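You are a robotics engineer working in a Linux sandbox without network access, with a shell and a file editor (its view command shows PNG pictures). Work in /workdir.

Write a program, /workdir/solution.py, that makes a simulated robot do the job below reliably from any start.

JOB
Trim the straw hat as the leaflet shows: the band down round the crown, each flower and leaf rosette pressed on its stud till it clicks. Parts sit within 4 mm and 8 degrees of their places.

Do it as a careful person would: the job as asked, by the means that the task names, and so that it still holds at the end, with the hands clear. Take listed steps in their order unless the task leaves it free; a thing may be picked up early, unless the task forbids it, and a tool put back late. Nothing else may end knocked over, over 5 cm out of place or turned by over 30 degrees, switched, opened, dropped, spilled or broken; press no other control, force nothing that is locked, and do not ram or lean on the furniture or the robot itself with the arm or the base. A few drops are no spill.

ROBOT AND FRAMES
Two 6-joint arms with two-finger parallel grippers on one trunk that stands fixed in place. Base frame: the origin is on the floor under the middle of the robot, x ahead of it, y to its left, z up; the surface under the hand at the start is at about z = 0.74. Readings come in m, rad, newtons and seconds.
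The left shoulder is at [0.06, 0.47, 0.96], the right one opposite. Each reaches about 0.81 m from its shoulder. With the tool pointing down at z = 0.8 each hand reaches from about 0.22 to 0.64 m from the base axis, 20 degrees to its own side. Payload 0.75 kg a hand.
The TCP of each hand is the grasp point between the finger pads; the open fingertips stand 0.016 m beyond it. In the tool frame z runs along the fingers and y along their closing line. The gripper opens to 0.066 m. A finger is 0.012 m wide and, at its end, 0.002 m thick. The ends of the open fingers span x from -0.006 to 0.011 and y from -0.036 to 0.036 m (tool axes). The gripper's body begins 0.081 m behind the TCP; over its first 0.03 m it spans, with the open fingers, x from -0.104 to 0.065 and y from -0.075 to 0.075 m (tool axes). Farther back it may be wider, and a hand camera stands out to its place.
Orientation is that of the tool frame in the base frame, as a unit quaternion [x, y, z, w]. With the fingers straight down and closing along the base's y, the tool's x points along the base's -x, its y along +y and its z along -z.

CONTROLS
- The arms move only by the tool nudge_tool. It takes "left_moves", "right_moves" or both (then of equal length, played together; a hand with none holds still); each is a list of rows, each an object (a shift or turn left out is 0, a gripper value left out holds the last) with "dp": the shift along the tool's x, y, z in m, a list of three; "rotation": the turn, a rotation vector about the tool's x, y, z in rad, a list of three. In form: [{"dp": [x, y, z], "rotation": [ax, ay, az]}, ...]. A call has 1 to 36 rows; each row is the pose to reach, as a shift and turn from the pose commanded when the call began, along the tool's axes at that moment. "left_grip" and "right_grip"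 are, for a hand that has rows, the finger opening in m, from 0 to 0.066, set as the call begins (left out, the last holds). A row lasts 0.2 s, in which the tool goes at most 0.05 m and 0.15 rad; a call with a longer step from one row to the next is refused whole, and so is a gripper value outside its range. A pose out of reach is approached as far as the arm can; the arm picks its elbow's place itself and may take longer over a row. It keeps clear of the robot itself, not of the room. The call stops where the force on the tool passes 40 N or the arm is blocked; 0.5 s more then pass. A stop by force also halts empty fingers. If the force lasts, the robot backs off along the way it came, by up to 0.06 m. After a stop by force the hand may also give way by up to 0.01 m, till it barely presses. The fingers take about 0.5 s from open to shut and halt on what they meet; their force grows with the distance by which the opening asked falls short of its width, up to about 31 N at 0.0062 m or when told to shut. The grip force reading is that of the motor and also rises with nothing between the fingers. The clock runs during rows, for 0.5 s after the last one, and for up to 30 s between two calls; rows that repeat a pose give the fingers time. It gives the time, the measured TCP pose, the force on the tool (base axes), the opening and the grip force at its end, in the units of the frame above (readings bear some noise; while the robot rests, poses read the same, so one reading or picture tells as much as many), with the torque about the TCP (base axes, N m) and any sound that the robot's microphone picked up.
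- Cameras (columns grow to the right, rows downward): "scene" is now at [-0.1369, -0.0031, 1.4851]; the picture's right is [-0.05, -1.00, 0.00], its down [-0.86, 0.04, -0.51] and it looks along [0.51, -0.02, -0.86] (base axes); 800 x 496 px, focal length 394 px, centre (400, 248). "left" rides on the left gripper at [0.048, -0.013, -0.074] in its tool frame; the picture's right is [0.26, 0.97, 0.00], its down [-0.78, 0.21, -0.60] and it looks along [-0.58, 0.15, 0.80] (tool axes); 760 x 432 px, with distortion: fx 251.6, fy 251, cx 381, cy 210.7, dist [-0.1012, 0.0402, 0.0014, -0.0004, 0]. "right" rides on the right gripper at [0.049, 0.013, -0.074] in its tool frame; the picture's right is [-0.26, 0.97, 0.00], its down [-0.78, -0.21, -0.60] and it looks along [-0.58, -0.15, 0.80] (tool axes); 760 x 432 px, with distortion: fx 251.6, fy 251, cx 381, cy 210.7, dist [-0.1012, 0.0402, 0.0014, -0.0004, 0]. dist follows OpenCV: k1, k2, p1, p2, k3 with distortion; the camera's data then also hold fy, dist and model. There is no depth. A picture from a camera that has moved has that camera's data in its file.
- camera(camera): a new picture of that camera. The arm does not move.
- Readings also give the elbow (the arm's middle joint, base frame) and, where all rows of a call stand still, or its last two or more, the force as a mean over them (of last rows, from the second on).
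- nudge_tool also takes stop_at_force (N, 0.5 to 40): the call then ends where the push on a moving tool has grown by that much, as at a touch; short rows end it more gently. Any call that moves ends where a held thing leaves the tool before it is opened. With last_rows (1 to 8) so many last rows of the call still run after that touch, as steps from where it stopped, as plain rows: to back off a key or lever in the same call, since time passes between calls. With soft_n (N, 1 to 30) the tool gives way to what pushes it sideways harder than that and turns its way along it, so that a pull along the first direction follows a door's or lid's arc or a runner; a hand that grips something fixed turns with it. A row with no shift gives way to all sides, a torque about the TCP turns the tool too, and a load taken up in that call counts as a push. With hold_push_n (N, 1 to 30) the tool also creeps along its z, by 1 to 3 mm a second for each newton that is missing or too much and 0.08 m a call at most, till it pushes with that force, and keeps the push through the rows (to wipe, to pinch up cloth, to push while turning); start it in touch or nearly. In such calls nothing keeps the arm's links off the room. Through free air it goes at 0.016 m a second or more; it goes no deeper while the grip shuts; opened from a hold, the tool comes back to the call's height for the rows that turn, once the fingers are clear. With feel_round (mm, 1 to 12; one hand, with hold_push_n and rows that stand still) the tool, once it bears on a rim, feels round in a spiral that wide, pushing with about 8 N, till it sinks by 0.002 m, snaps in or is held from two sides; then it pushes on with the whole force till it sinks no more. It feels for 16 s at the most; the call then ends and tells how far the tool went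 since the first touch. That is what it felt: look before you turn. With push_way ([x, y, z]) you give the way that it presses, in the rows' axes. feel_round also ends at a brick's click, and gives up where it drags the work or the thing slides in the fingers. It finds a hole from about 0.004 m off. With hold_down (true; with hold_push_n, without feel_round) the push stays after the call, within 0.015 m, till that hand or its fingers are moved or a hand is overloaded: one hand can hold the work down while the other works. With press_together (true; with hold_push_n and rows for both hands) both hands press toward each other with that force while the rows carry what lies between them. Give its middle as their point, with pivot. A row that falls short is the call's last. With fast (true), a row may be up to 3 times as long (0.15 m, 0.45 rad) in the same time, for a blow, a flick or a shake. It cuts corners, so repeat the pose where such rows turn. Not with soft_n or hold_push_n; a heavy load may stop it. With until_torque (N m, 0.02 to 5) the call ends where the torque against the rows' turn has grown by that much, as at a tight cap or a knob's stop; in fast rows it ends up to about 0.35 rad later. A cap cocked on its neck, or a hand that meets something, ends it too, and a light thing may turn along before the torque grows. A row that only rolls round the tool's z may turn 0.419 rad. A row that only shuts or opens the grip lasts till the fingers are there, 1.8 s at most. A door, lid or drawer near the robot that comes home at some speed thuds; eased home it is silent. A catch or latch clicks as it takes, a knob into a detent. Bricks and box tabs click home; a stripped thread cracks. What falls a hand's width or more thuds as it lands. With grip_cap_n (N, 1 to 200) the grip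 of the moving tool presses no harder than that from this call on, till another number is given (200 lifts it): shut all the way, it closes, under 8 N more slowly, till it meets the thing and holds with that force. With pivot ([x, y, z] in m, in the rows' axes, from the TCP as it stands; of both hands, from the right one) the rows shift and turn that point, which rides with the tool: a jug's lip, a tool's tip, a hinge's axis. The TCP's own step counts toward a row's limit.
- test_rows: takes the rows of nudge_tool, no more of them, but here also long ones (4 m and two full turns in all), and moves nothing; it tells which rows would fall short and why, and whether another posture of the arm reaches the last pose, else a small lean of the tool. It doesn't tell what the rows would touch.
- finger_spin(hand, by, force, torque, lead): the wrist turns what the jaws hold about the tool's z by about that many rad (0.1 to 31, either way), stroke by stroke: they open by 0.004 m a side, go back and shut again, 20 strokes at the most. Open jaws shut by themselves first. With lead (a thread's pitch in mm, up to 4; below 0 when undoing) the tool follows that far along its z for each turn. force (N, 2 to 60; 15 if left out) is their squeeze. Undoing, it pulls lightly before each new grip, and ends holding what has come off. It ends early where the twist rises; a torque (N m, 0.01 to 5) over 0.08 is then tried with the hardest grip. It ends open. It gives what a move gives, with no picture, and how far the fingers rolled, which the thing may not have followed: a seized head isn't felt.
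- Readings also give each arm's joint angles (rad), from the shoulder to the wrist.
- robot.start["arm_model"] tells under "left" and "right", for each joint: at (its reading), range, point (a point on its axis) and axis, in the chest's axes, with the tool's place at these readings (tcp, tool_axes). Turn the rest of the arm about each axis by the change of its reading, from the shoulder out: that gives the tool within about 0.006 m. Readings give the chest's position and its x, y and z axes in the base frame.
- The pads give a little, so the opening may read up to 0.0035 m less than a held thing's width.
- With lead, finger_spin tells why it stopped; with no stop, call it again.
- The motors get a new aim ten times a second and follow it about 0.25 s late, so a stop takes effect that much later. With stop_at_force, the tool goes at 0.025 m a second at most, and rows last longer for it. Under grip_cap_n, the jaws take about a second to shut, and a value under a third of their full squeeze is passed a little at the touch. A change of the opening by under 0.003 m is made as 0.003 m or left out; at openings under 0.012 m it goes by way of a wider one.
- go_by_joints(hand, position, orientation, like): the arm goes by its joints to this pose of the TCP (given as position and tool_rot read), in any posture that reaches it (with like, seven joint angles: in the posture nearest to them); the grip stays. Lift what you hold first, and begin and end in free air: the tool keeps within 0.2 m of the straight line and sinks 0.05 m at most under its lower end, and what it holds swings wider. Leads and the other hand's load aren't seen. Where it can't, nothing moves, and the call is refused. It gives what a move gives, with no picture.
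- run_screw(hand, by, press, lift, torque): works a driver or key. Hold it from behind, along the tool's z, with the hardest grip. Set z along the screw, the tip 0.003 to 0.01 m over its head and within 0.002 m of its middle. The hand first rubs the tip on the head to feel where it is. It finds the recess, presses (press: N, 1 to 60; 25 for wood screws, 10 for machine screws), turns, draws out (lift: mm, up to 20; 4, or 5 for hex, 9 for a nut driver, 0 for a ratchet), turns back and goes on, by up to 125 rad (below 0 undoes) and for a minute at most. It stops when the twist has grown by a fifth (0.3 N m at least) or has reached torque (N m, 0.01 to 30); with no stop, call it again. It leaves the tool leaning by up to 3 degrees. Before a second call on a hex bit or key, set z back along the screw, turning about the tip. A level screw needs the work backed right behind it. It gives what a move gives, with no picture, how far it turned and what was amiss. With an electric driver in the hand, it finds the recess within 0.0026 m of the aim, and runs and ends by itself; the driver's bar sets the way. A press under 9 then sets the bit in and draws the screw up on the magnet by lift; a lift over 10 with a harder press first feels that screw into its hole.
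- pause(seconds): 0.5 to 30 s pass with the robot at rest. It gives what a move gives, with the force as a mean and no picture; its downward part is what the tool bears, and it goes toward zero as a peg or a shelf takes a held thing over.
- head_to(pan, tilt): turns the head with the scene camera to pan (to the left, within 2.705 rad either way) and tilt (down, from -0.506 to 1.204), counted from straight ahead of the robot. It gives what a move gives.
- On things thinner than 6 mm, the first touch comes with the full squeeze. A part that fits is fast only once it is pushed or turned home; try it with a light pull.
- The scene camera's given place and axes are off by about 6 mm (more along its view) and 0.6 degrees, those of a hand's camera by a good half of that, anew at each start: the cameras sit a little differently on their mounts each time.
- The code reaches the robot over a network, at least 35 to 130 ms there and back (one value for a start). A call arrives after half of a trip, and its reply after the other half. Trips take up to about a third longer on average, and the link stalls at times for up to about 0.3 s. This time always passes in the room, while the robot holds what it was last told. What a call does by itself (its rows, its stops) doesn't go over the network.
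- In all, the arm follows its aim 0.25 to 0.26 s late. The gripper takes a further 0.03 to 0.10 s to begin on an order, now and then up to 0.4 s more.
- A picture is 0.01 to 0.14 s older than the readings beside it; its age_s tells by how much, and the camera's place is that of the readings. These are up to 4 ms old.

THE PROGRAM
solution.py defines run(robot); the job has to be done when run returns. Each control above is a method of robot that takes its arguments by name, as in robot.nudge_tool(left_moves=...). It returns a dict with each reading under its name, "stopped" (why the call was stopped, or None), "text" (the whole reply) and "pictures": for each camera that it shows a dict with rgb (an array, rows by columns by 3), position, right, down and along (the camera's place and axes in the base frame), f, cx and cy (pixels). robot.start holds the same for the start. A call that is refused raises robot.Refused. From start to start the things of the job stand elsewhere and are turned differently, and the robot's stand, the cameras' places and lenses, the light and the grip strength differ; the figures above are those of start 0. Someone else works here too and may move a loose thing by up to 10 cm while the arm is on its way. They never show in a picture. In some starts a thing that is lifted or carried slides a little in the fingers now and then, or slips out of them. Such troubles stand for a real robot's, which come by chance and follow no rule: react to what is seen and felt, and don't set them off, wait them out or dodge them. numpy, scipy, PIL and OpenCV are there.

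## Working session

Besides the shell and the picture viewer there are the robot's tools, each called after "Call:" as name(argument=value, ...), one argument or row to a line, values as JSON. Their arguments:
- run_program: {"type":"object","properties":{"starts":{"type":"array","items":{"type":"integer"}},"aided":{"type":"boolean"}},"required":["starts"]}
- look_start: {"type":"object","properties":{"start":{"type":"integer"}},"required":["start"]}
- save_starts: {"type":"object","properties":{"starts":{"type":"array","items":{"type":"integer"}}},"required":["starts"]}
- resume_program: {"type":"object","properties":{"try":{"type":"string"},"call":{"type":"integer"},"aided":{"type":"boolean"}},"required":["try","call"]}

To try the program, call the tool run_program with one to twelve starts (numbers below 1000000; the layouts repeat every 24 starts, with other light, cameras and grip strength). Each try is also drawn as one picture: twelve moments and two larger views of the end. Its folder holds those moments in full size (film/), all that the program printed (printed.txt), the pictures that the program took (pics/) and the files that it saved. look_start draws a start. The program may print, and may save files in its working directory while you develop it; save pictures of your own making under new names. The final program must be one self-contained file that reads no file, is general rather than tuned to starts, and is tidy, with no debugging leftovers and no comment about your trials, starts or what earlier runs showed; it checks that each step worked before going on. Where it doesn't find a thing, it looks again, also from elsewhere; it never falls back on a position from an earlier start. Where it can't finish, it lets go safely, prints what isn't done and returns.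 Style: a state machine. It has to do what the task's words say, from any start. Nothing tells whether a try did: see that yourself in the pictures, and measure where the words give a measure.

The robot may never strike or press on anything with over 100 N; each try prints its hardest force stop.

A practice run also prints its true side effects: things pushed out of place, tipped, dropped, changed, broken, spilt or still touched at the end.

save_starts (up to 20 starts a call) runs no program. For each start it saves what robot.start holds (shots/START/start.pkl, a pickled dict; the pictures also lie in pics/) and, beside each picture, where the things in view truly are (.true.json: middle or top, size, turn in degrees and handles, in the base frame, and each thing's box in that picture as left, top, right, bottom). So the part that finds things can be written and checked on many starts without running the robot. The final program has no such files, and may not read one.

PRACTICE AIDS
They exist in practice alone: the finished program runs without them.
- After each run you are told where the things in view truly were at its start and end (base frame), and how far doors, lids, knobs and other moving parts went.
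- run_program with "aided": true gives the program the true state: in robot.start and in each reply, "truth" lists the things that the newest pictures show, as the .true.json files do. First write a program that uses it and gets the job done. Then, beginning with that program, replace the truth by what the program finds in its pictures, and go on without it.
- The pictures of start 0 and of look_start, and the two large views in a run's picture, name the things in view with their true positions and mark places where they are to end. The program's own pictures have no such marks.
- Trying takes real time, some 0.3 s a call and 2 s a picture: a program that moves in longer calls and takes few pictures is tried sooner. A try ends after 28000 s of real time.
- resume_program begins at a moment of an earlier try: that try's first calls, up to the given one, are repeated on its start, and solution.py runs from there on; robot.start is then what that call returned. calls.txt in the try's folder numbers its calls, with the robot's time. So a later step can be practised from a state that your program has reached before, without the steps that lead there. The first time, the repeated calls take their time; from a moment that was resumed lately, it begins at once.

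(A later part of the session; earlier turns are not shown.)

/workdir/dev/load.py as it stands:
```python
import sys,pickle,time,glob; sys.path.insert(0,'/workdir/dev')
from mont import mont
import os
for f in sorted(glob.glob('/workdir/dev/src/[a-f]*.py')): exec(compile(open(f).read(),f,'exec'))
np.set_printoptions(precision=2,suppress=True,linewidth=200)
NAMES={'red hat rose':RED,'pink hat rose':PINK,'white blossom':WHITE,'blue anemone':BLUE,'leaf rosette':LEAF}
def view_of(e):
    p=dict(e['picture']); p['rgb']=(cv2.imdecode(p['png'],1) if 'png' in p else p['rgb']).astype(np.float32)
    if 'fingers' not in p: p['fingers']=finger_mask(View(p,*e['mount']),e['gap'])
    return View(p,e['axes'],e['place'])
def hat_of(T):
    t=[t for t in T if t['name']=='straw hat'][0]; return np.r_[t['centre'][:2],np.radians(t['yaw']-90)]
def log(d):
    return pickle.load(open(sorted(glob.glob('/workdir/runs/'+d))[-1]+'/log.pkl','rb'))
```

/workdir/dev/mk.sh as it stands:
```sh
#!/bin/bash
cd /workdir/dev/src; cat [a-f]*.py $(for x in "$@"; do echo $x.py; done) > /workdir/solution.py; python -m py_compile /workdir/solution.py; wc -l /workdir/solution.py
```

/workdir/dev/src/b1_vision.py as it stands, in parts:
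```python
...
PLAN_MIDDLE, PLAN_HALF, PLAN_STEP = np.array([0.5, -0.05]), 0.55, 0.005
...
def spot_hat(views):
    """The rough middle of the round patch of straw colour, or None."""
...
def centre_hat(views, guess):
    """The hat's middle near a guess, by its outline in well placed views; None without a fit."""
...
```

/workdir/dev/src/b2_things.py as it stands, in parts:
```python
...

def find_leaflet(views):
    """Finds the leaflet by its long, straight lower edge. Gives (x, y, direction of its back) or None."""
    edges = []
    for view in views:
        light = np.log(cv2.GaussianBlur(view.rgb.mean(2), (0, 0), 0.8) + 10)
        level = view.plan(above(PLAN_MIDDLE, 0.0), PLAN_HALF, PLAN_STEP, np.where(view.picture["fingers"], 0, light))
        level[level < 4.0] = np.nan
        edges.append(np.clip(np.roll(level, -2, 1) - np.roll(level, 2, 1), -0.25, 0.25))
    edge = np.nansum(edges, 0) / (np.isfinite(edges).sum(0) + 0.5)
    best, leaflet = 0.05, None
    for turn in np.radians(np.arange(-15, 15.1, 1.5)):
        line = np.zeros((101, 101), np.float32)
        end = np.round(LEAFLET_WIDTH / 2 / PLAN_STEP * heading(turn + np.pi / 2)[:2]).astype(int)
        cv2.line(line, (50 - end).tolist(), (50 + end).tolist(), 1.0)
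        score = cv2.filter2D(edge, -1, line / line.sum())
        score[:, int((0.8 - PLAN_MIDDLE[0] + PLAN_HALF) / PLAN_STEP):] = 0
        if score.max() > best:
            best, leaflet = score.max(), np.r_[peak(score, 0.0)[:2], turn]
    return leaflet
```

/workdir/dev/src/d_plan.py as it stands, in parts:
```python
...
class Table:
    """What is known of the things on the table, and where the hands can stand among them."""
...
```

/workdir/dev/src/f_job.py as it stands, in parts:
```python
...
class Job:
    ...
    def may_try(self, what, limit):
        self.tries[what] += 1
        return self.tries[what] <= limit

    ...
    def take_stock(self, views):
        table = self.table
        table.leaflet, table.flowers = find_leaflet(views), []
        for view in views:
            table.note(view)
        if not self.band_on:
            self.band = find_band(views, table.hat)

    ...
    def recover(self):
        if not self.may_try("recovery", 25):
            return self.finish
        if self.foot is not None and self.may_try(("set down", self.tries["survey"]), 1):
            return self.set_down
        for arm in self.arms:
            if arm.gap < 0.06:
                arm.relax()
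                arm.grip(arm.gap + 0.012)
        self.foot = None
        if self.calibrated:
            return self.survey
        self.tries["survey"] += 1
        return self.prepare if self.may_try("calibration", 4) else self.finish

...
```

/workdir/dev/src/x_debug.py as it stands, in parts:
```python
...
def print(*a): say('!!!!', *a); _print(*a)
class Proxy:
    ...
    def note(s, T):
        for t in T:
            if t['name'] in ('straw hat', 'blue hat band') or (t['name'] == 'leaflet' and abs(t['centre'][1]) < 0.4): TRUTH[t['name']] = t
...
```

View /tmp/a.png

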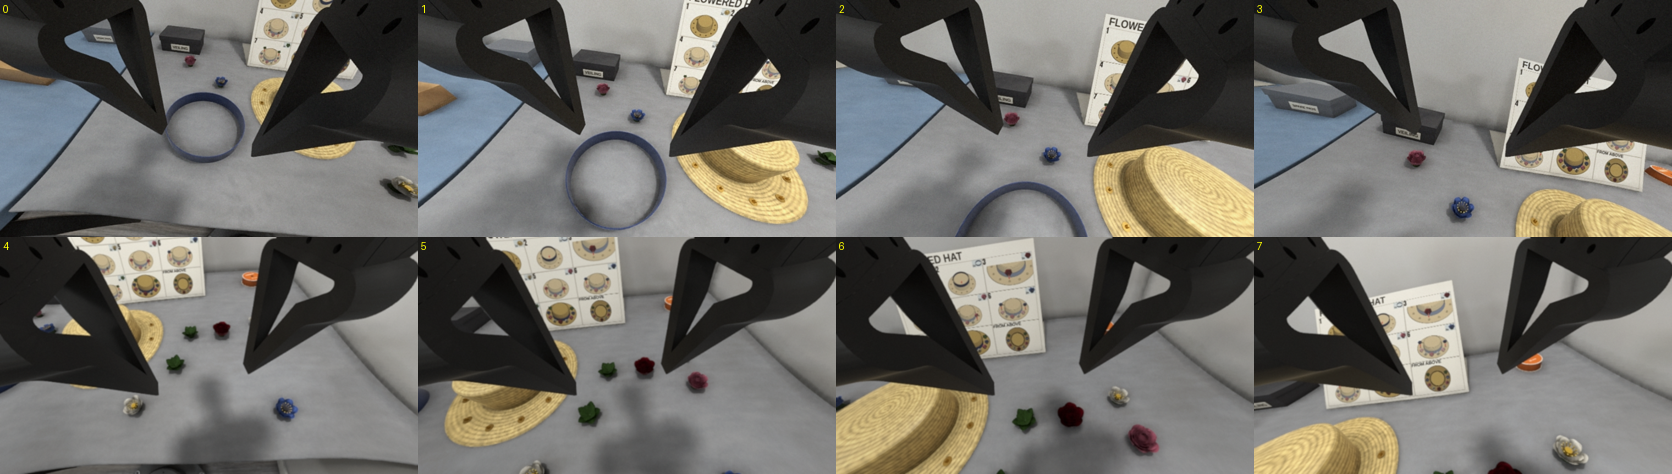

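```bash
cd /workdir/dev; rm -rf ../runs/019_start0/pics; python - <<'E'
p='src/b2_things.py'; s=open(p).read()
s=s.replace('''def find_leaflet(views):
    """Finds the leaflet by its long, straight lower edge. Gives (x, y, direction of its back) or None."""''','''def find_leaflet(views, hat):
    """Finds the leaflet behind the hat by its long lower edge: (x, y, direction of its back) or None."""''')
s=s.replace('''    best, leaflet = 0.05, None
''','''    x = PLAN_MIDDLE[0] - PLAN_HALF + PLAN_STEP * np.arange(edge.shape[1])
    best, leaflet = 0.05, None
''')
s=s.replace('''        score = cv2.filter2D(edge, -1, line / line.sum())
        score[:, int((0.8 - PLAN_MIDDLE[0] + PLAN_HALF) / PLAN_STEP):] = 0
''','''        score = cv2.filter2D(edge, -1, line / line.sum()) * ((x > hat[0] + 0.1) & (x < 0.8))
''')
open(p,'w').write(s)
p='src/f_job.py'; s=open(p).read()
s=s.replace("find_leaflet(views)","find_leaflet(views, table.hat)")
s=s.replace('''        if not self.may_try("recovery", 25):''','''        progress = self.band_on + len(self.seated)
        if not self.may_try(("recovery", progress), 6):''')
open(p,'w').write(s)
E
cat > m.py <<'E'
from load import *
L=log('019*'); hat=L[25]['hat']
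for V in ([view_of(e) for e in L[20:37]],[view_of(e) for e in L[37:54]]):
    print(find_leaflet(V,hat), len(V))
    T=Table(); T.hat=hat; T.leaflet=find_leaflet(V,hat)
    for v in V: T.note(v)
    print([(f.kind.name[:3],(f.spot*1000).round()) for f in T.flowers])
    print(spot_hat(V), centre_hat(V,spot_hat(V)))
E
python m.py; ./mk.sh x_debug
```

```text
[ 0.7  -0.07 -0.03] 17
[('pin', array([656., 347., 740.])), ('blu', array([564., 239., 740.])), ('blu', array([ 279., -417.,  740.])), ('whi', array([ 300., -127.,  740.])), ('lea', array([ 394., -203.,  740.])), ('red', array([ 493., -319.,  740.])), ('pin', array([ 445., -422.,  740.])), ('lea', array([ 494., -234.,  740.])), ('whi', array([ 524., -417.,  740.]))]
[ 0.49 -0.01] [ 0.5 -0. ]
[ 0.7  -0.07 -0.03] 17
[('pin', array([657., 347., 740.])), ('blu', array([ 279., -417.,  740.])), ('lea', array([ 394., -203.,  740.])), ('red', array([ 493., -318.,  740.])), ('pin', array([ 445., -423.,  740.])), ('lea', array([ 494., -234.,  740.])), ('whi', array([ 525., -418.,  740.])), ('blu', array([564., 239., 740.]))]
[ 0.49 -0.02] [ 0.5 -0. ]
1764 /workdir/solution.py
```

Call:
run_program(
  starts=[0],
  aided=true,
)

```text
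start 0: the program ran to its end; ended at 1678 s after 975 calls; force stops 0; side effects: none; picture: runs/020_start0/film.png
truly, at the start (base frame, m): straw hat middle [0.491, 0.004, 0.778], turned -92.0 degrees; blue hat band middle [0.394, 0.277, 0.756], turned -86.0 degrees; leaf rosette middle [0.39, -0.197, 0.752], turned 66.0 degrees; blue anemone middle [0.277, -0.413, 0.751], turned -39.0 degrees; pink hat rose middle [0.646, 0.352, 0.756], turned 0.0 degrees; white blossom middle [0.522, -0.412, 0.751], turned 106.0 degrees; red hat rose middle [0.488, -0.313, 0.758], turned -61.0 degrees; white blossom middle [0.295, -0.125, 0.751], turned 92.0 degrees; pink hat rose middle [0.443, -0.417, 0.756], turned 85.0 degrees; blue anemone middle [0.553, 0.244, 0.751], turned -76.0 degrees; leaf rosette middle [0.489, -0.231, 0.752], turned -108.0 degrees; large orange ribbon reel middle [0.778, -0.458, 0.753], turned -70.0 degrees; leaflet middle [0.782, -0.06, 0.873], turned -89.0 degrees
truly, at the end (base frame, m): straw hat middle [0.433, -0.012, 0.778], turned -86.0 degrees; blue hat band middle [0.435, -0.009, 0.804], turned -101.0 degrees; leaf rosette middle [0.5, -0.109, 0.757], turned 88.0 degrees; blue anemone middle [0.441, -0.132, 0.756], turned -50.0 degrees; pink hat rose middle [0.365, 0.087, 0.761], turned -54.0 degrees; white blossom middle [0.333, -0.079, 0.756], turned -157.0 degrees; red hat rose middle [0.313, -0.021, 0.763], turned -15.0 degrees; white blossom middle [0.325, 0.04, 0.756], turned 115.0 degrees; pink hat rose middle [0.38, -0.12, 0.761], turned -121.0 degrees; blue anemone middle [0.424, 0.108, 0.756], turned -97.0 degrees; leaf rosette middle [0.485, 0.094, 0.757], turned -96.0 degrees; drilled block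 middle [0.508, 0.855, 0.761], turned -90.0 degrees
check_band: the band is not round the crown
fetch_band: the band is not where it was
fetch_band: the band is not where it was
fetch_band: the band is not where it was
seat_flower: the stud is not where it was
Not done: the band
```

```bash
cd /workdir; cut -c1-200 $(ls -d runs/* | tail -1)/out.txt | head -150
```

```text
t=0 call=0 pic=0 prepare
t=11 call=8 pic=0 calibrate_arms
   cal 10 10 [494.3   1.6]
   cal 11 11 [494.    1.3]
   cal 12 12 [494.    1.3]
   cal 12 12 [497.  -1.]
   hat [497.  -1.] 177.1 true ([0.491, 0.004], 178.0)
   leaflet [700. -70.   0.] (0.6855, -0.06, 1.0) band [404.3 274.4 755.8  -0.   -0. ] [0.394, 0.277, 0.756]
   flowers 9 pin[656 347 740] blu[ 278 -417  740] red[ 493 -318  740] pin[ 444 -423  740] lea[ 494 -234  740] whi[ 524 -417  740] lea[ 394 -202  740] whi[ 300 -127  740] blu[564 239 740]
t=148 call=105 pic=20 fetch_band
t=183 call=114 pic=21 lower_band
   held band [485.5  -4.5 869.2  -1.    0.9] ([0.486, 0.002, 0.868], 1)
t=209 call=128 pic=23 check_band
!!!! check_band: the band is not round the crown
t=250 call=150 pic=27 recover
t=250 call=150 pic=27 survey
   hat [497.5  -1.6] 177.0 true ([0.491, 0.003], 178.0)
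   leaflet [700. -70.   0.] (0.6855, -0.06, 1.0) band None [0.497, 0.003, 0.807]
   flowers 9 pin[655 347 740] blu[563 239 740] blu[ 278 -416  740] whi[ 300 -128  740] pin[ 444 -422  740] whi[ 524 -417  740] red[ 492 -318  740] lea[ 494 -234  740] lea[ 394 -202  740]
t=353 call=224 pic=43 survey
   hat [497.4  -1.6] 177.0 true ([0.491, 0.003], 178.0)
   leaflet [700.  -65.   -1.5] (0.6855, -0.06, 1.0) band [503.5  -5.1 798.1  -3.4  16.9] [0.497, 0.003, 0.807]
   flowers 9 pin[656 347 740] blu[ 279 -417  740] red[ 492 -317  740] pin[ 444 -422  740] whi[ 524 -417  740] lea[ 494 -234  740] lea[ 394 -202  740] whi[ 300 -127  740] blu[563 239 740]
t=465 call=297 pic=59 fetch_band
t=465 call=297 pic=59 turn_hat
   stroke ('left', 0, array([445.3, -16.2, 184.4]))
   hat [445.6 -17.2] 183.3 true ([0.44, -0.013], 184.0)
t=564 call=347 pic=69 fetch_band
!!!! fetch_band: the band is not where it was
t=583 call=354 pic=70 recover
t=583 call=354 pic=70 survey
   hat [445.7 -17. ] 183.3 true ([0.44, -0.013], 184.0)
   leaflet [705. -75.   0.] (0.6855, -0.06, 1.0) band [198.7 528.6 757.   -2.4 -19.9] [0.445, -0.013, 0.806]
   flowers 9 pin[656 347 740] blu[563 239 740] blu[ 279 -417  740] red[ 493 -318  740] pin[ 444 -423  740] lea[ 494 -235  740] whi[ 524 -417  740] lea[ 394 -202  740] whi[ 299 -127  740]
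t=684 call=424 pic=86 fetch_band
!!!! fetch_band: the band is not where it was
t=698 call=428 pic=87 recover
t=698 call=428 pic=87 survey
   hat [445.6 -17.1] 183.3 true ([0.44, -0.013], 184.0)
   leaflet [700. -70.   0.] (0.6855, -0.06, 1.0) band [260.9 482.  782.4  -2.4 -21.7] [0.445, -0.013, 0.806]
   flowers 9 pin[655 347 740] blu[563 239 740] blu[ 278 -417  740] red[ 493 -319  740] pin[ 445 -422  740] lea[ 494 -234  740] whi[ 524 -416  740] lea[ 393 -202  740] whi[ 299 -127  740]
t=796 call=498 pic=103 fetch_band
!!!! fetch_band: the band is not where it was
t=812 call=502 pic=104 recover
t=812 call=502 pic=104 survey
   hat [445.6 -17.1] 183.3 true ([0.44, -0.013], 184.0)
   leaflet [705. -60.   0.] (0.6855, -0.06, 1.0) band [453.4 -18.4 803.1  -0.5  12.7] [0.445, -0.013, 0.806]
   flowers 9 pin[656 347 740] blu[563 238 740] blu[ 279 -417  740] red[ 493 -317  740] pin[ 444 -422  740] whi[ 524 -418  740] lea[ 494 -233  740] lea[ 394 -202  740] whi[ 299 -127  740]
t=905 call=571 pic=120 fetch_flower right red rose [ 492.6 -317.3  740. ] lean 0.42 stud 0 merit -0.1
   hold 121 True gap 0.0407 foot-nom [ 1.5  0.1 -1.9] free [ 1.5  0.1 -1.9] true (array([-5.4,  1.9,  0. ]), 0)
t=940 call=581 pic=122 seat_flower
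   hold 122 True gap 0.0407 foot-nom [ 1.1  0.2 -1.4] free [ 1.   0.2 -1.3] true (array([-6.1,  3.3, -0.8]), 0)
   hold 123 True gap 0.0407 foot-nom [ 1.2  0.2 -1.4] free [ 1.3  0.2 -1.6] true (array([-5.8,  3.3,  0.2]), 0)
   touch [ 0.1 -0.7  5.1] push 4.9 F [-1.3 -1.2  5.2]  dt 22 [ 69.  43.  86. -35.  46.  85.]
      .. 602 nudge_tool None ['heard: snap'] [ 1.  -0.3 -0.4] [ 0.6  0.4 12.6]
   press h 3.6 push 8.8 F [ 0.6  0.4 12.6] click 0.0405
t=982 call=605 pic=124 fetch_flower left white blossom [ 299.3 -127.   740. ] lean 0.32 stud -1 merit -0.3
   hold 125 True gap 0.0352 foot-nom [ 1.5  0.4 -0.5] free [ 1.5  0.4 -0.5] true (array([-3.2, -3. ,  0.8]), 0)
t=1012 call=617 pic=126 seat_flower
   hold 126 True gap 0.0352 foot-nom [0.7 0.3 0.5] free [0.5 0.2 0.8] true (array([-5.9, -2.7,  0.7]), 0)
   hold 127 True gap 0.0352 foot-nom [1.  0.3 0.1] free [ 1.8  0.5 -0.9] true (array([-6.1, -2.4,  0.2]), 0)
   touch [ 0.4 -0.1  6.2] push 5.1 F [-0.3  2.   6.4]  dt 23 [ 60.  38.  94. -12.  33.  17.]
      .. 637 nudge_tool None ['heard: snap'] [-0.9  2.1 11.1] [ 0.6 -0.2  0.5]
   press h 5.3 push 8.1 F [-0.9  2.1 11.1] click 0.035
t=1054 call=640 pic=128 fetch_flower right white blossom [ 524.3 -417.6  740. ] lean 0.32 stud 1 merit -0.7
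   hold 129 True gap 0.0352 foot-nom [ 0.7 -0.3 -0.3] free [ 0.7 -0.3 -0.3] true (array([-5.7,  2.5,  1. ]), 0)
t=1078 call=652 pic=130 seat_flower
   hold 130 True gap 0.0352 foot-nom [-0.7 -0.   1.6] free [-1.1  0.   2.1] true (array([-1.4,  5.8,  1.7]), 0)
   hold 131 True gap 0.0352 foot-nom [-0.6 -0.1  1.6] free [ 0.4 -0.2  0.3] true (array([-1.6,  5.7,  1.9]), 0)
      .. 673 nudge_tool None ['heard: snap'] [-0.1 -0.5  0.5] [-2.5 -4.9 10.8]
   touch [-0.5 -0.6  5.1] push 4.2 F [-2.5 -4.9 10.8] click dt 26 [ 56.  35. 102.  -6.  27.   4.]
t=1123 call=676 pic=132 fetch_flower left pink rose [655.8 346.8 740. ] lean 0.32 stud -2 merit -0.2
   hold 133 True gap 0.035 foot-nom [-0.4  0.5 -0.3] free [-0.3  0.5 -0.3] true (array([-13. ,   4.6,   0.9]), 0)
t=1148 call=688 pic=134 seat_flower
   hold 134 True gap 0.035 foot-nom [-1.1  0.5  0.4] free [-5.2 -0.3  5.6] true (array([-7.3, -4.3,  0.8]), 0)
   hold 135 True gap 0.035 foot-nom [-0.9  0.4  0.3] free [-0.3  0.5 -0.5] true (array([-7.4, -4.5,  1.8]), 0)
   touch [-0.3  0.3  6. ] push 5.0 F [-2.8  1.5  8.9]  dt 22 [ 50.  37.  97.   6.  32. -28.]
      .. 708 nudge_tool None ['heard: snap'] [-3.2  3.5 12.1] [ 0.2 -0.3 -0.3]
   press h 4.9 push 7.5 F [-3.2  3.5 12.1] click 0.035
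t=1190 call=711 pic=136 fetch_flower right pink rose [ 444.3 -422.3  740. ] lean 0.42 stud 2 merit -0.4
   hold 137 True gap 0.0359 foot-nom [ 1.1 -0.4 -0.7] free [ 1.1 -0.4 -0.7] true (array([-5.5,  0.4,  1.2]), 0)
t=1216 call=724 pic=138 seat_flower
   hold 138 True gap 0.0359 foot-nom [ 0.5 -0.4 -0.2] free [-0.8 -0.3  1.1] true (array([3.4, 4.3, 1.5]), 0)
   hold 139 True gap 0.0359 foot-nom [ 1.3 -0.4 -1. ] free [ 1.6 -0.4 -1.4] true (array([2.5, 4.4, 0.8]), 1)
   touch [-0.4 -0.6  3.7] push 4.8 F [-1.2 -1.3  8.2]  dt 25 [ 41.  36. 101.  31.  35. -79.]
      .. 745 nudge_tool None ['heard: snap'] [ 0.2 -0.3 -0.4] [-2.4 -3.6 13.1]
   press h 2.9 push 5.8 F [-2.4 -3.6 13.1] click 0.0356
t=1263 call=748 pic=140 fetch_flower left blue anemone [562.5 238.4 740. ] lean 0.42 stud -3 merit -0.1
   hold 141 True gap 0.035 foot-nom [1.7 0.1 0.4] free [1.7 0.1 0.4] true (array([-8.1, -5.9,  1.7]), 0)
t=1287 call=759 pic=142 seat_flower
   hold 142 False gap 0.035 foot-nom [1.7 0.1 0.4] free None true (array([-3.7, -7.1,  1. ]), 1)
   hold 143 True gap 0.035 foot-nom [ 2.3  0.3 -0.2] free [ 2.6  0.3 -0.6] true (array([-4. , -7.1,  1.3]), 0)
   touch [-0.9 -0.6  5. ] push 4.5 F [-1.6  0.7  8.3]  dt 25 [ 39.  41.  90.  26.  40. -72.]
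      .. 781 nudge_tool None ['heard: snap'] [-2.7  2.1 12.5] [ 0.6 -0.1 -0.3]
   press h 3.8 push 5.5 F [-2.7  2.1 12.5] click 0.0348
t=1330 call=784 pic=144 fetch_flower right blue anemone [ 278.7 -416.5  740. ] lean 0.42 stud 3 merit -0.4
   hold 145 True gap 0.0356 foot-nom [ 1.5 -0.  -1.8] free [ 1.5 -0.  -1.8] true (array([2.9, 1. , 0.1]), 0)
t=1356 call=796 pic=146 seat_flower
   hold 146 False gap 0.0356 foot-nom [ 1.5 -0.  -1.8] free None true (array([4.5, 4.8, 0.2]), 1)
   hold 147 True gap 0.0354 foot-nom [ 1.5 -0.  -1.8] free [ 1.6 -0.  -1.9] true (array([ 3.6,  5.2, -0.3]), 0)
   touch [-0.6  0.1  4.2] push 4.6 F [-2.4 -2.1  8.7]  dt 26 [ 35.  41.  89.  28.  43. -80.]
      .. 819 nudge_tool None ['heard: snap'] [ 0.9  0.  -0.5] [-2.3 -1.7 13.3]
   press h 3.0 push 7.2 F [-2.3 -1.7 13.3] click 0.0354
t=1402 call=822 pic=148 fetch_flower right leaf rosette [ 493.7 -233.5  740. ] lean 0.42 stud 4 merit -0.1
   hold 149 True gap 0.0396 foot-nom [ 1.6  1.5 -1. ] free [ 1.5  1.5 -0.9] true (array([-5.6,  3.3,  0.2]), 1)
t=1420 call=831 pic=150 seat_flower
   hold 150 True gap 0.0396 foot-nom [ 1.5  1.4 -0.6] free [ 1.4  1.4 -0.5] true (array([ 6.6,  1.1, -0.1]), 1)
   hold 151 True gap 0.0396 foot-nom [ 3.7  1.3 -3.7] free [ 4.1  1.2 -4.1] true (array([6.6, 1.6, 0.6]), 1)
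!!!! seat_flower: the stud is not where it was
t=1435 call=838 pic=152 recover
t=1435 call=838 pic=152 set_down
   hold 152 True gap 0.0396 foot-nom [ 1.8  1.5 -1. ] free [ 1.7  1.5 -1. ] true (array([-0.7,  6.7,  0.5]), 0)
   touch [ 1.1 -0.1 74.3] push 5.9 F [-1.3 -1.8 11.3]  dt 20 [55. 37. 83. -4. 39.  2.]
t=1472 call=860 pic=153 fetch_flower left leaf rosette [398.6 -18.9 816. ] lean 0.42 stud -4 merit 7.0
   hold 154 True gap 0.0392 foot-nom [ 1.9 -1.5 -0. ] free [ 1.9 -1.5  0. ] true (array([-4.3, -3.6,  1.6]), 0)
t=1503 call=876 pic=155 seat_flower
   hold 155 True gap 0.0392 foot-nom [ 2.3 -1.4 -0.4] free [ 2.3 -1.4 -0.4] true (array([  1.6, -10.2,   0.5]), 0)
   hold 156 True gap 0.0392 foot-nom [ 2.1 -1.4 -0.2] free [ 1.8 -1.5  0.1] true (array([  1.4, -10.1,   0.7]), 0)
      .. 895 nudge_tool None ['heard: snap'] [-4.4  1.9  3.4] [-0.3  0.2  0.4]
   touch [-2.2 -0.8  4.4] push -2.0 F [-4.4  1.9  3.4] click dt 20 [ 34.  59.  53.  21.  70. -95.]
t=1539 call=898 pic=157 fetch_flower right leaf rosette [ 393.8 -202.   740. ] lean 0.42 stud 4 merit -0.3
   hold 158 True gap 0.0407 foot-nom [ 3.1 -0.2 -1.6] free [ 3.1 -0.2 -1.6] true (array([ 7. ,  2.7, -0.5]), 0)
t=1572 call=914 pic=159 seat_flower
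   hold 159 False gap 0.0407 foot-nom [ 3.1 -0.2 -1.6] free None true (array([ 9.7,  0.8, -0.4]), 0)
   hold 160 True gap 0.0407 foot-nom [ 3.1 -0.1 -1.8] free [ 3.4 -0.1 -2.1] true (array([ 9. ,  0.2, -0.9]), 0)
      .. 934 nudge_tool None ['heard: snap'] [-0.9  0.3 -0.5] [0.5 0.6 5.6]
   touch [-0.5  0.4  3.2] push 4.7 F [0.5 0.6 5.6] click dt 21 [  32.   60.   51.   21.   73. -100.]
t=1609 call=937 pic=161 inspect
   hat [438.6 -16. ] 183.4 true ([0.433, -0.012], 184.0)
t=1669 call=973 pic=169 finish
!!!! Not done: the band
END t=1678 {'band': 17, ('recovery', 0): 4, 'survey': 5, 'red rose': 1, 'white blossom': 2, 'pink rose': 2, 'blue anemone': 2, 'leaf rosette': 3, ('recovery', 7): 1, ('set down', 5): 1}
```

```bash
cd /workdir; ls dev dev/src runs | head -80; wc -l dev/src/*.py; cat dev/src/a_geometry.py
```

```text
dev:
e1.py
e2.py
e3.py
e4.py
finger_fit.py
geo.py
geo2.py
geofit.py
hatfit.py
kinid.py
kinid2.py
lagfit.py
lib0.py
lib1.py
load.py
m.py
mk.sh
mont.py
show.py
src
src_old
t_foot.py

dev/src:
a_geometry.py
b1_vision.py
b2_things.py
c_arm.py
d_plan.py
f_job.py
x1.py
x2.py
x3.py
x4.py
x5.py
x6.py
x7.py
x8.py
x_common.py
x_debug.py

runs:
003_start4
004_start4
005_start8
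006_start13
006_start17
006_start8
007_start8
008_start8
009_start8
010_start8
011_start8
012_start8
013_start8
014_start8
015_start9
016_start0
017_start10
017_start11
017_start12
017_start13
017_start2
017_start20
017_start21
017_start9
018_start0
019_start0
020_start0
   172 dev/src/a_geometry.py
   368 dev/src/b1_vision.py
   127 dev/src/b2_things.py
   391 dev/src/c_arm.py
   190 dev/src/d_plan.py
   433 dev/src/f_job.py
    26 dev/src/x1.py
    26 dev/src/x2.py
    45 dev/src/x3.py
    50 dev/src/x4.py
    16 dev/src/x5.py
    31 dev/src/x6.py
    10 dev/src/x7.py
    23 dev/src/x8.py
    62 dev/src/x_common.py
    83 dev/src/x_debug.py
  2053 total
"""Trims a straw hat: the band goes down round the crown, then each flower onto its stud.

The hand cameras find everything. The hat's known shape serves to correct the arms' models, and
a state machine (Job) works through the leaflet's steps and checks each of them.
"""
from collections import Counter, namedtuple

import cv2
import numpy as np
from scipy.ndimage import gaussian_filter1d, map_coordinates
from scipy.optimize import least_squares
from scipy.spatial.transform import Rotation

# Sizes in metres; heights count from the table top unless they name it.
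TABLE = 0.74
BRIM_RADIUS, BRIM_HEIGHT = 0.150, 0.004
CROWN_RADIUS, CROWN_HEIGHT = 0.085, 0.076
HAT_PROFILE = np.array(
    [[0.148, 0.0], [0.150, 0.002], [0.148, 0.004]]
    + [[0.085 - 0.002 * u, 0.004 + 0.068 * u] for u in np.linspace(0, 1, 8)]
    + [[0.078, 0.076]])
STUD_CIRCLE, STUD_STEP = 0.120, np.pi / 6
STUD_DISC_RADIUS, STUD_DISC_HEIGHT = 0.007, 0.0044
PIN_HEIGHT, SEAT_HEIGHT = 0.011, 0.0048
FOOT_RADIUS = 0.009
BAND_RADIUS, BAND_HEIGHT = 0.0875, 0.032
LEAFLET_WIDTH, LEAFLET_HEIGHT, LEAFLET_SLANT = 0.42, 0.265, 0.5
STAND_EDGE, STAND_HEIGHT, SIDE_WALL = 0.18, 0.115, -0.625

# The kinds of flower in the leaflet's order, with their studs counted from the middle one.
Kind = namedtuple("Kind", "name width height middle studs")
RED = Kind("red rose", 0.046, 0.036, 0.0225, (0,))
WHITE = Kind("white blossom", 0.039, 0.022, 0.0175, (-1, 1))
PINK = Kind("pink rose", 0.040, 0.032, 0.021, (-2, 2))
BLUE = Kind("blue anemone", 0.039, 0.022, 0.018, (-3, 3))
LEAF = Kind("leaf rosette", 0.043, 0.024, 0.017, (-4, 4))
KIND_ON = {stud: kind for kind in (RED, WHITE, PINK, BLUE, LEAF) for stud in kind.studs}

UP = np.array([0.0, 0.0, 1.0])
FINGERS_DOWN = np.diag([-1.0, 1.0, -1.0])


class Trouble(Exception):
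    """A step did not work out."""


def require(condition, problem):
    if not condition:
        raise Trouble(problem)


def expm(vector):
    return Rotation.from_rotvec(vector).as_matrix()


def logm(matrix):
    return Rotation.from_matrix(matrix).as_rotvec()


def orthonormal(matrix):
    u, _, v = np.linalg.svd(matrix)
    return u @ v


def unit(vectors):
    return vectors / (np.linalg.norm(vectors, axis=-1, keepdims=True) + 1e-12)


def wrap(angle):
    return (angle + np.pi) % (2 * np.pi) - np.pi


def heading(angle):
    return np.array([np.cos(angle), np.sin(angle), 0.0])


def bearing(vector):
    return np.arctan2(vector[1], vector[0])


def above(point, height):
    return np.array([point[0], point[1], TABLE + height])


def apart(first, second):
    """The level distance between two points."""
    return np.linalg.norm(np.asarray(first)[..., :2] - np.asarray(second)[..., :2], axis=-1)


def tool_axes(yaw, lean=0.0):
    """The tool whose camera faces along yaw, its fingers leaning that way from straight down."""
    return expm(yaw * UP) @ expm([0.0, -lean, 0.0]) @ FINGERS_DOWN


def sample(image, pixels):
    return map_coordinates(image, [pixels[..., 1], pixels[..., 0]], order=1, mode="nearest")


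def stud_point(hat, index, height=STUD_DISC_HEIGHT):
    """A stud of the hat at (x, y, direction of the middle stud); index runs from -4 to 4."""
    return above(hat, height) + STUD_CIRCLE * heading(hat[2] + index * STUD_STEP)


class View:
    """A picture with its camera's axes (as columns) and place."""

    def __init__(self, picture, axes=None, place=None):
        self.picture = picture
        self.rgb = picture["rgb"]
        if axes is None:
            axes = orthonormal(np.array([picture["right"], picture["down"], picture["along"]]).T)
            place = np.array(picture["position"], float)
        self.axes, self.place = axes, place
        self.focal = np.array([picture["f"], picture.get("fy", picture["f"])])
        self.centre = np.array([picture["cx"], picture["cy"]])
        self.distortion = np.array(picture.get("dist", np.zeros(5)), float)

    def shifted(self, change):
        """The same picture with the camera moved by change[:3] and turned by change[3:]."""
        return View(self.picture, expm(change[3:]) @ self.axes, self.place + change[:3])

    def project(self, points):
        local = (np.asarray(points) - self.place) @ self.axes
        depth = np.maximum(local[..., 2], 1e-3)
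        x, y = local[..., 0] / depth, local[..., 1] / depth
        k1, k2, p1, p2, k3 = self.distortion
        r2 = np.minimum(x * x + y * y, 6.0)
        gain = 1 + r2 * (k1 + r2 * (k2 + r2 * k3))
        x, y = (x * gain + 2 * p1 * x * y + p2 * (r2 + 2 * x * x),
                y * gain + p1 * (r2 + 2 * y * y) + 2 * p2 * x * y)
        return np.stack([x, y], -1) * self.focal + self.centre

    def contains(self, pixels, margin=6):
        size = np.array(self.rgb.shape[1::-1])
        return np.all((pixels > margin) & (pixels < size - 1 - margin), axis=-1)

    def shows(self, pixels, margin=2):
        """Whether these pixels lie in the picture and clear of the fingers."""
        inside = self.contains(pixels, margin)
        spots = np.where(inside[..., None], pixels, 0).astype(int)
        return inside & ~self.picture["fingers"][spots[..., 1], spots[..., 0]]

    def marks(self, mask):
        """A mask as 1 and -1, with 0 where the fingers cover it."""
        return np.where(self.picture["fingers"], 0.0, 2.0 * mask - 1.0)

    def tints(self, blur=1.2):
        """How much redder and how much bluer than green each pixel is, as logarithms."""
        level = np.log(cv2.GaussianBlur(self.rgb.astype(np.float32), (0, 0), blur) + 3)
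        return level[..., 0] - level[..., 1], level[..., 2] - level[..., 1]

    def local_rays(self, pixels):
        if len(pixels) == 0:
            return np.zeros((0, 3))
        normal = (np.asarray(pixels, float) - self.centre) / self.focal
        normal = cv2.undistortPointsIter(normal.reshape(-1, 1, 2), np.eye(3), self.distortion,
                                         None, None, (3, 30, 1e-9)).reshape(-1, 2)
        return unit(np.c_[normal, np.ones(len(normal))])

    def on_level(self, pixels, height):
        """Where the rays of these pixels meet the level at this height."""
        rays = self.local_rays(pixels) @ self.axes.T
        reach = (TABLE + height - self.place[2]) / np.minimum(rays[:, 2], -1e-3)
        return self.place + rays * reach[:, None]

    def plan(self, middle, half, step, image=None):
        """The level square round a point as a picture: columns along x, rows along y."""
        count = int(round(half / step))
        x, y = np.meshgrid(*[np.arange(-count, count + 1) * step] * 2)
        pixels = self.project(middle + np.dstack([x, y, np.zeros_like(x)])).astype(np.float32)
        image = self.rgb if image is None else image
        return cv2.remap(image.astype(np.float32), pixels[..., 0], pixels[..., 1], cv2.INTER_LINEAR)
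```

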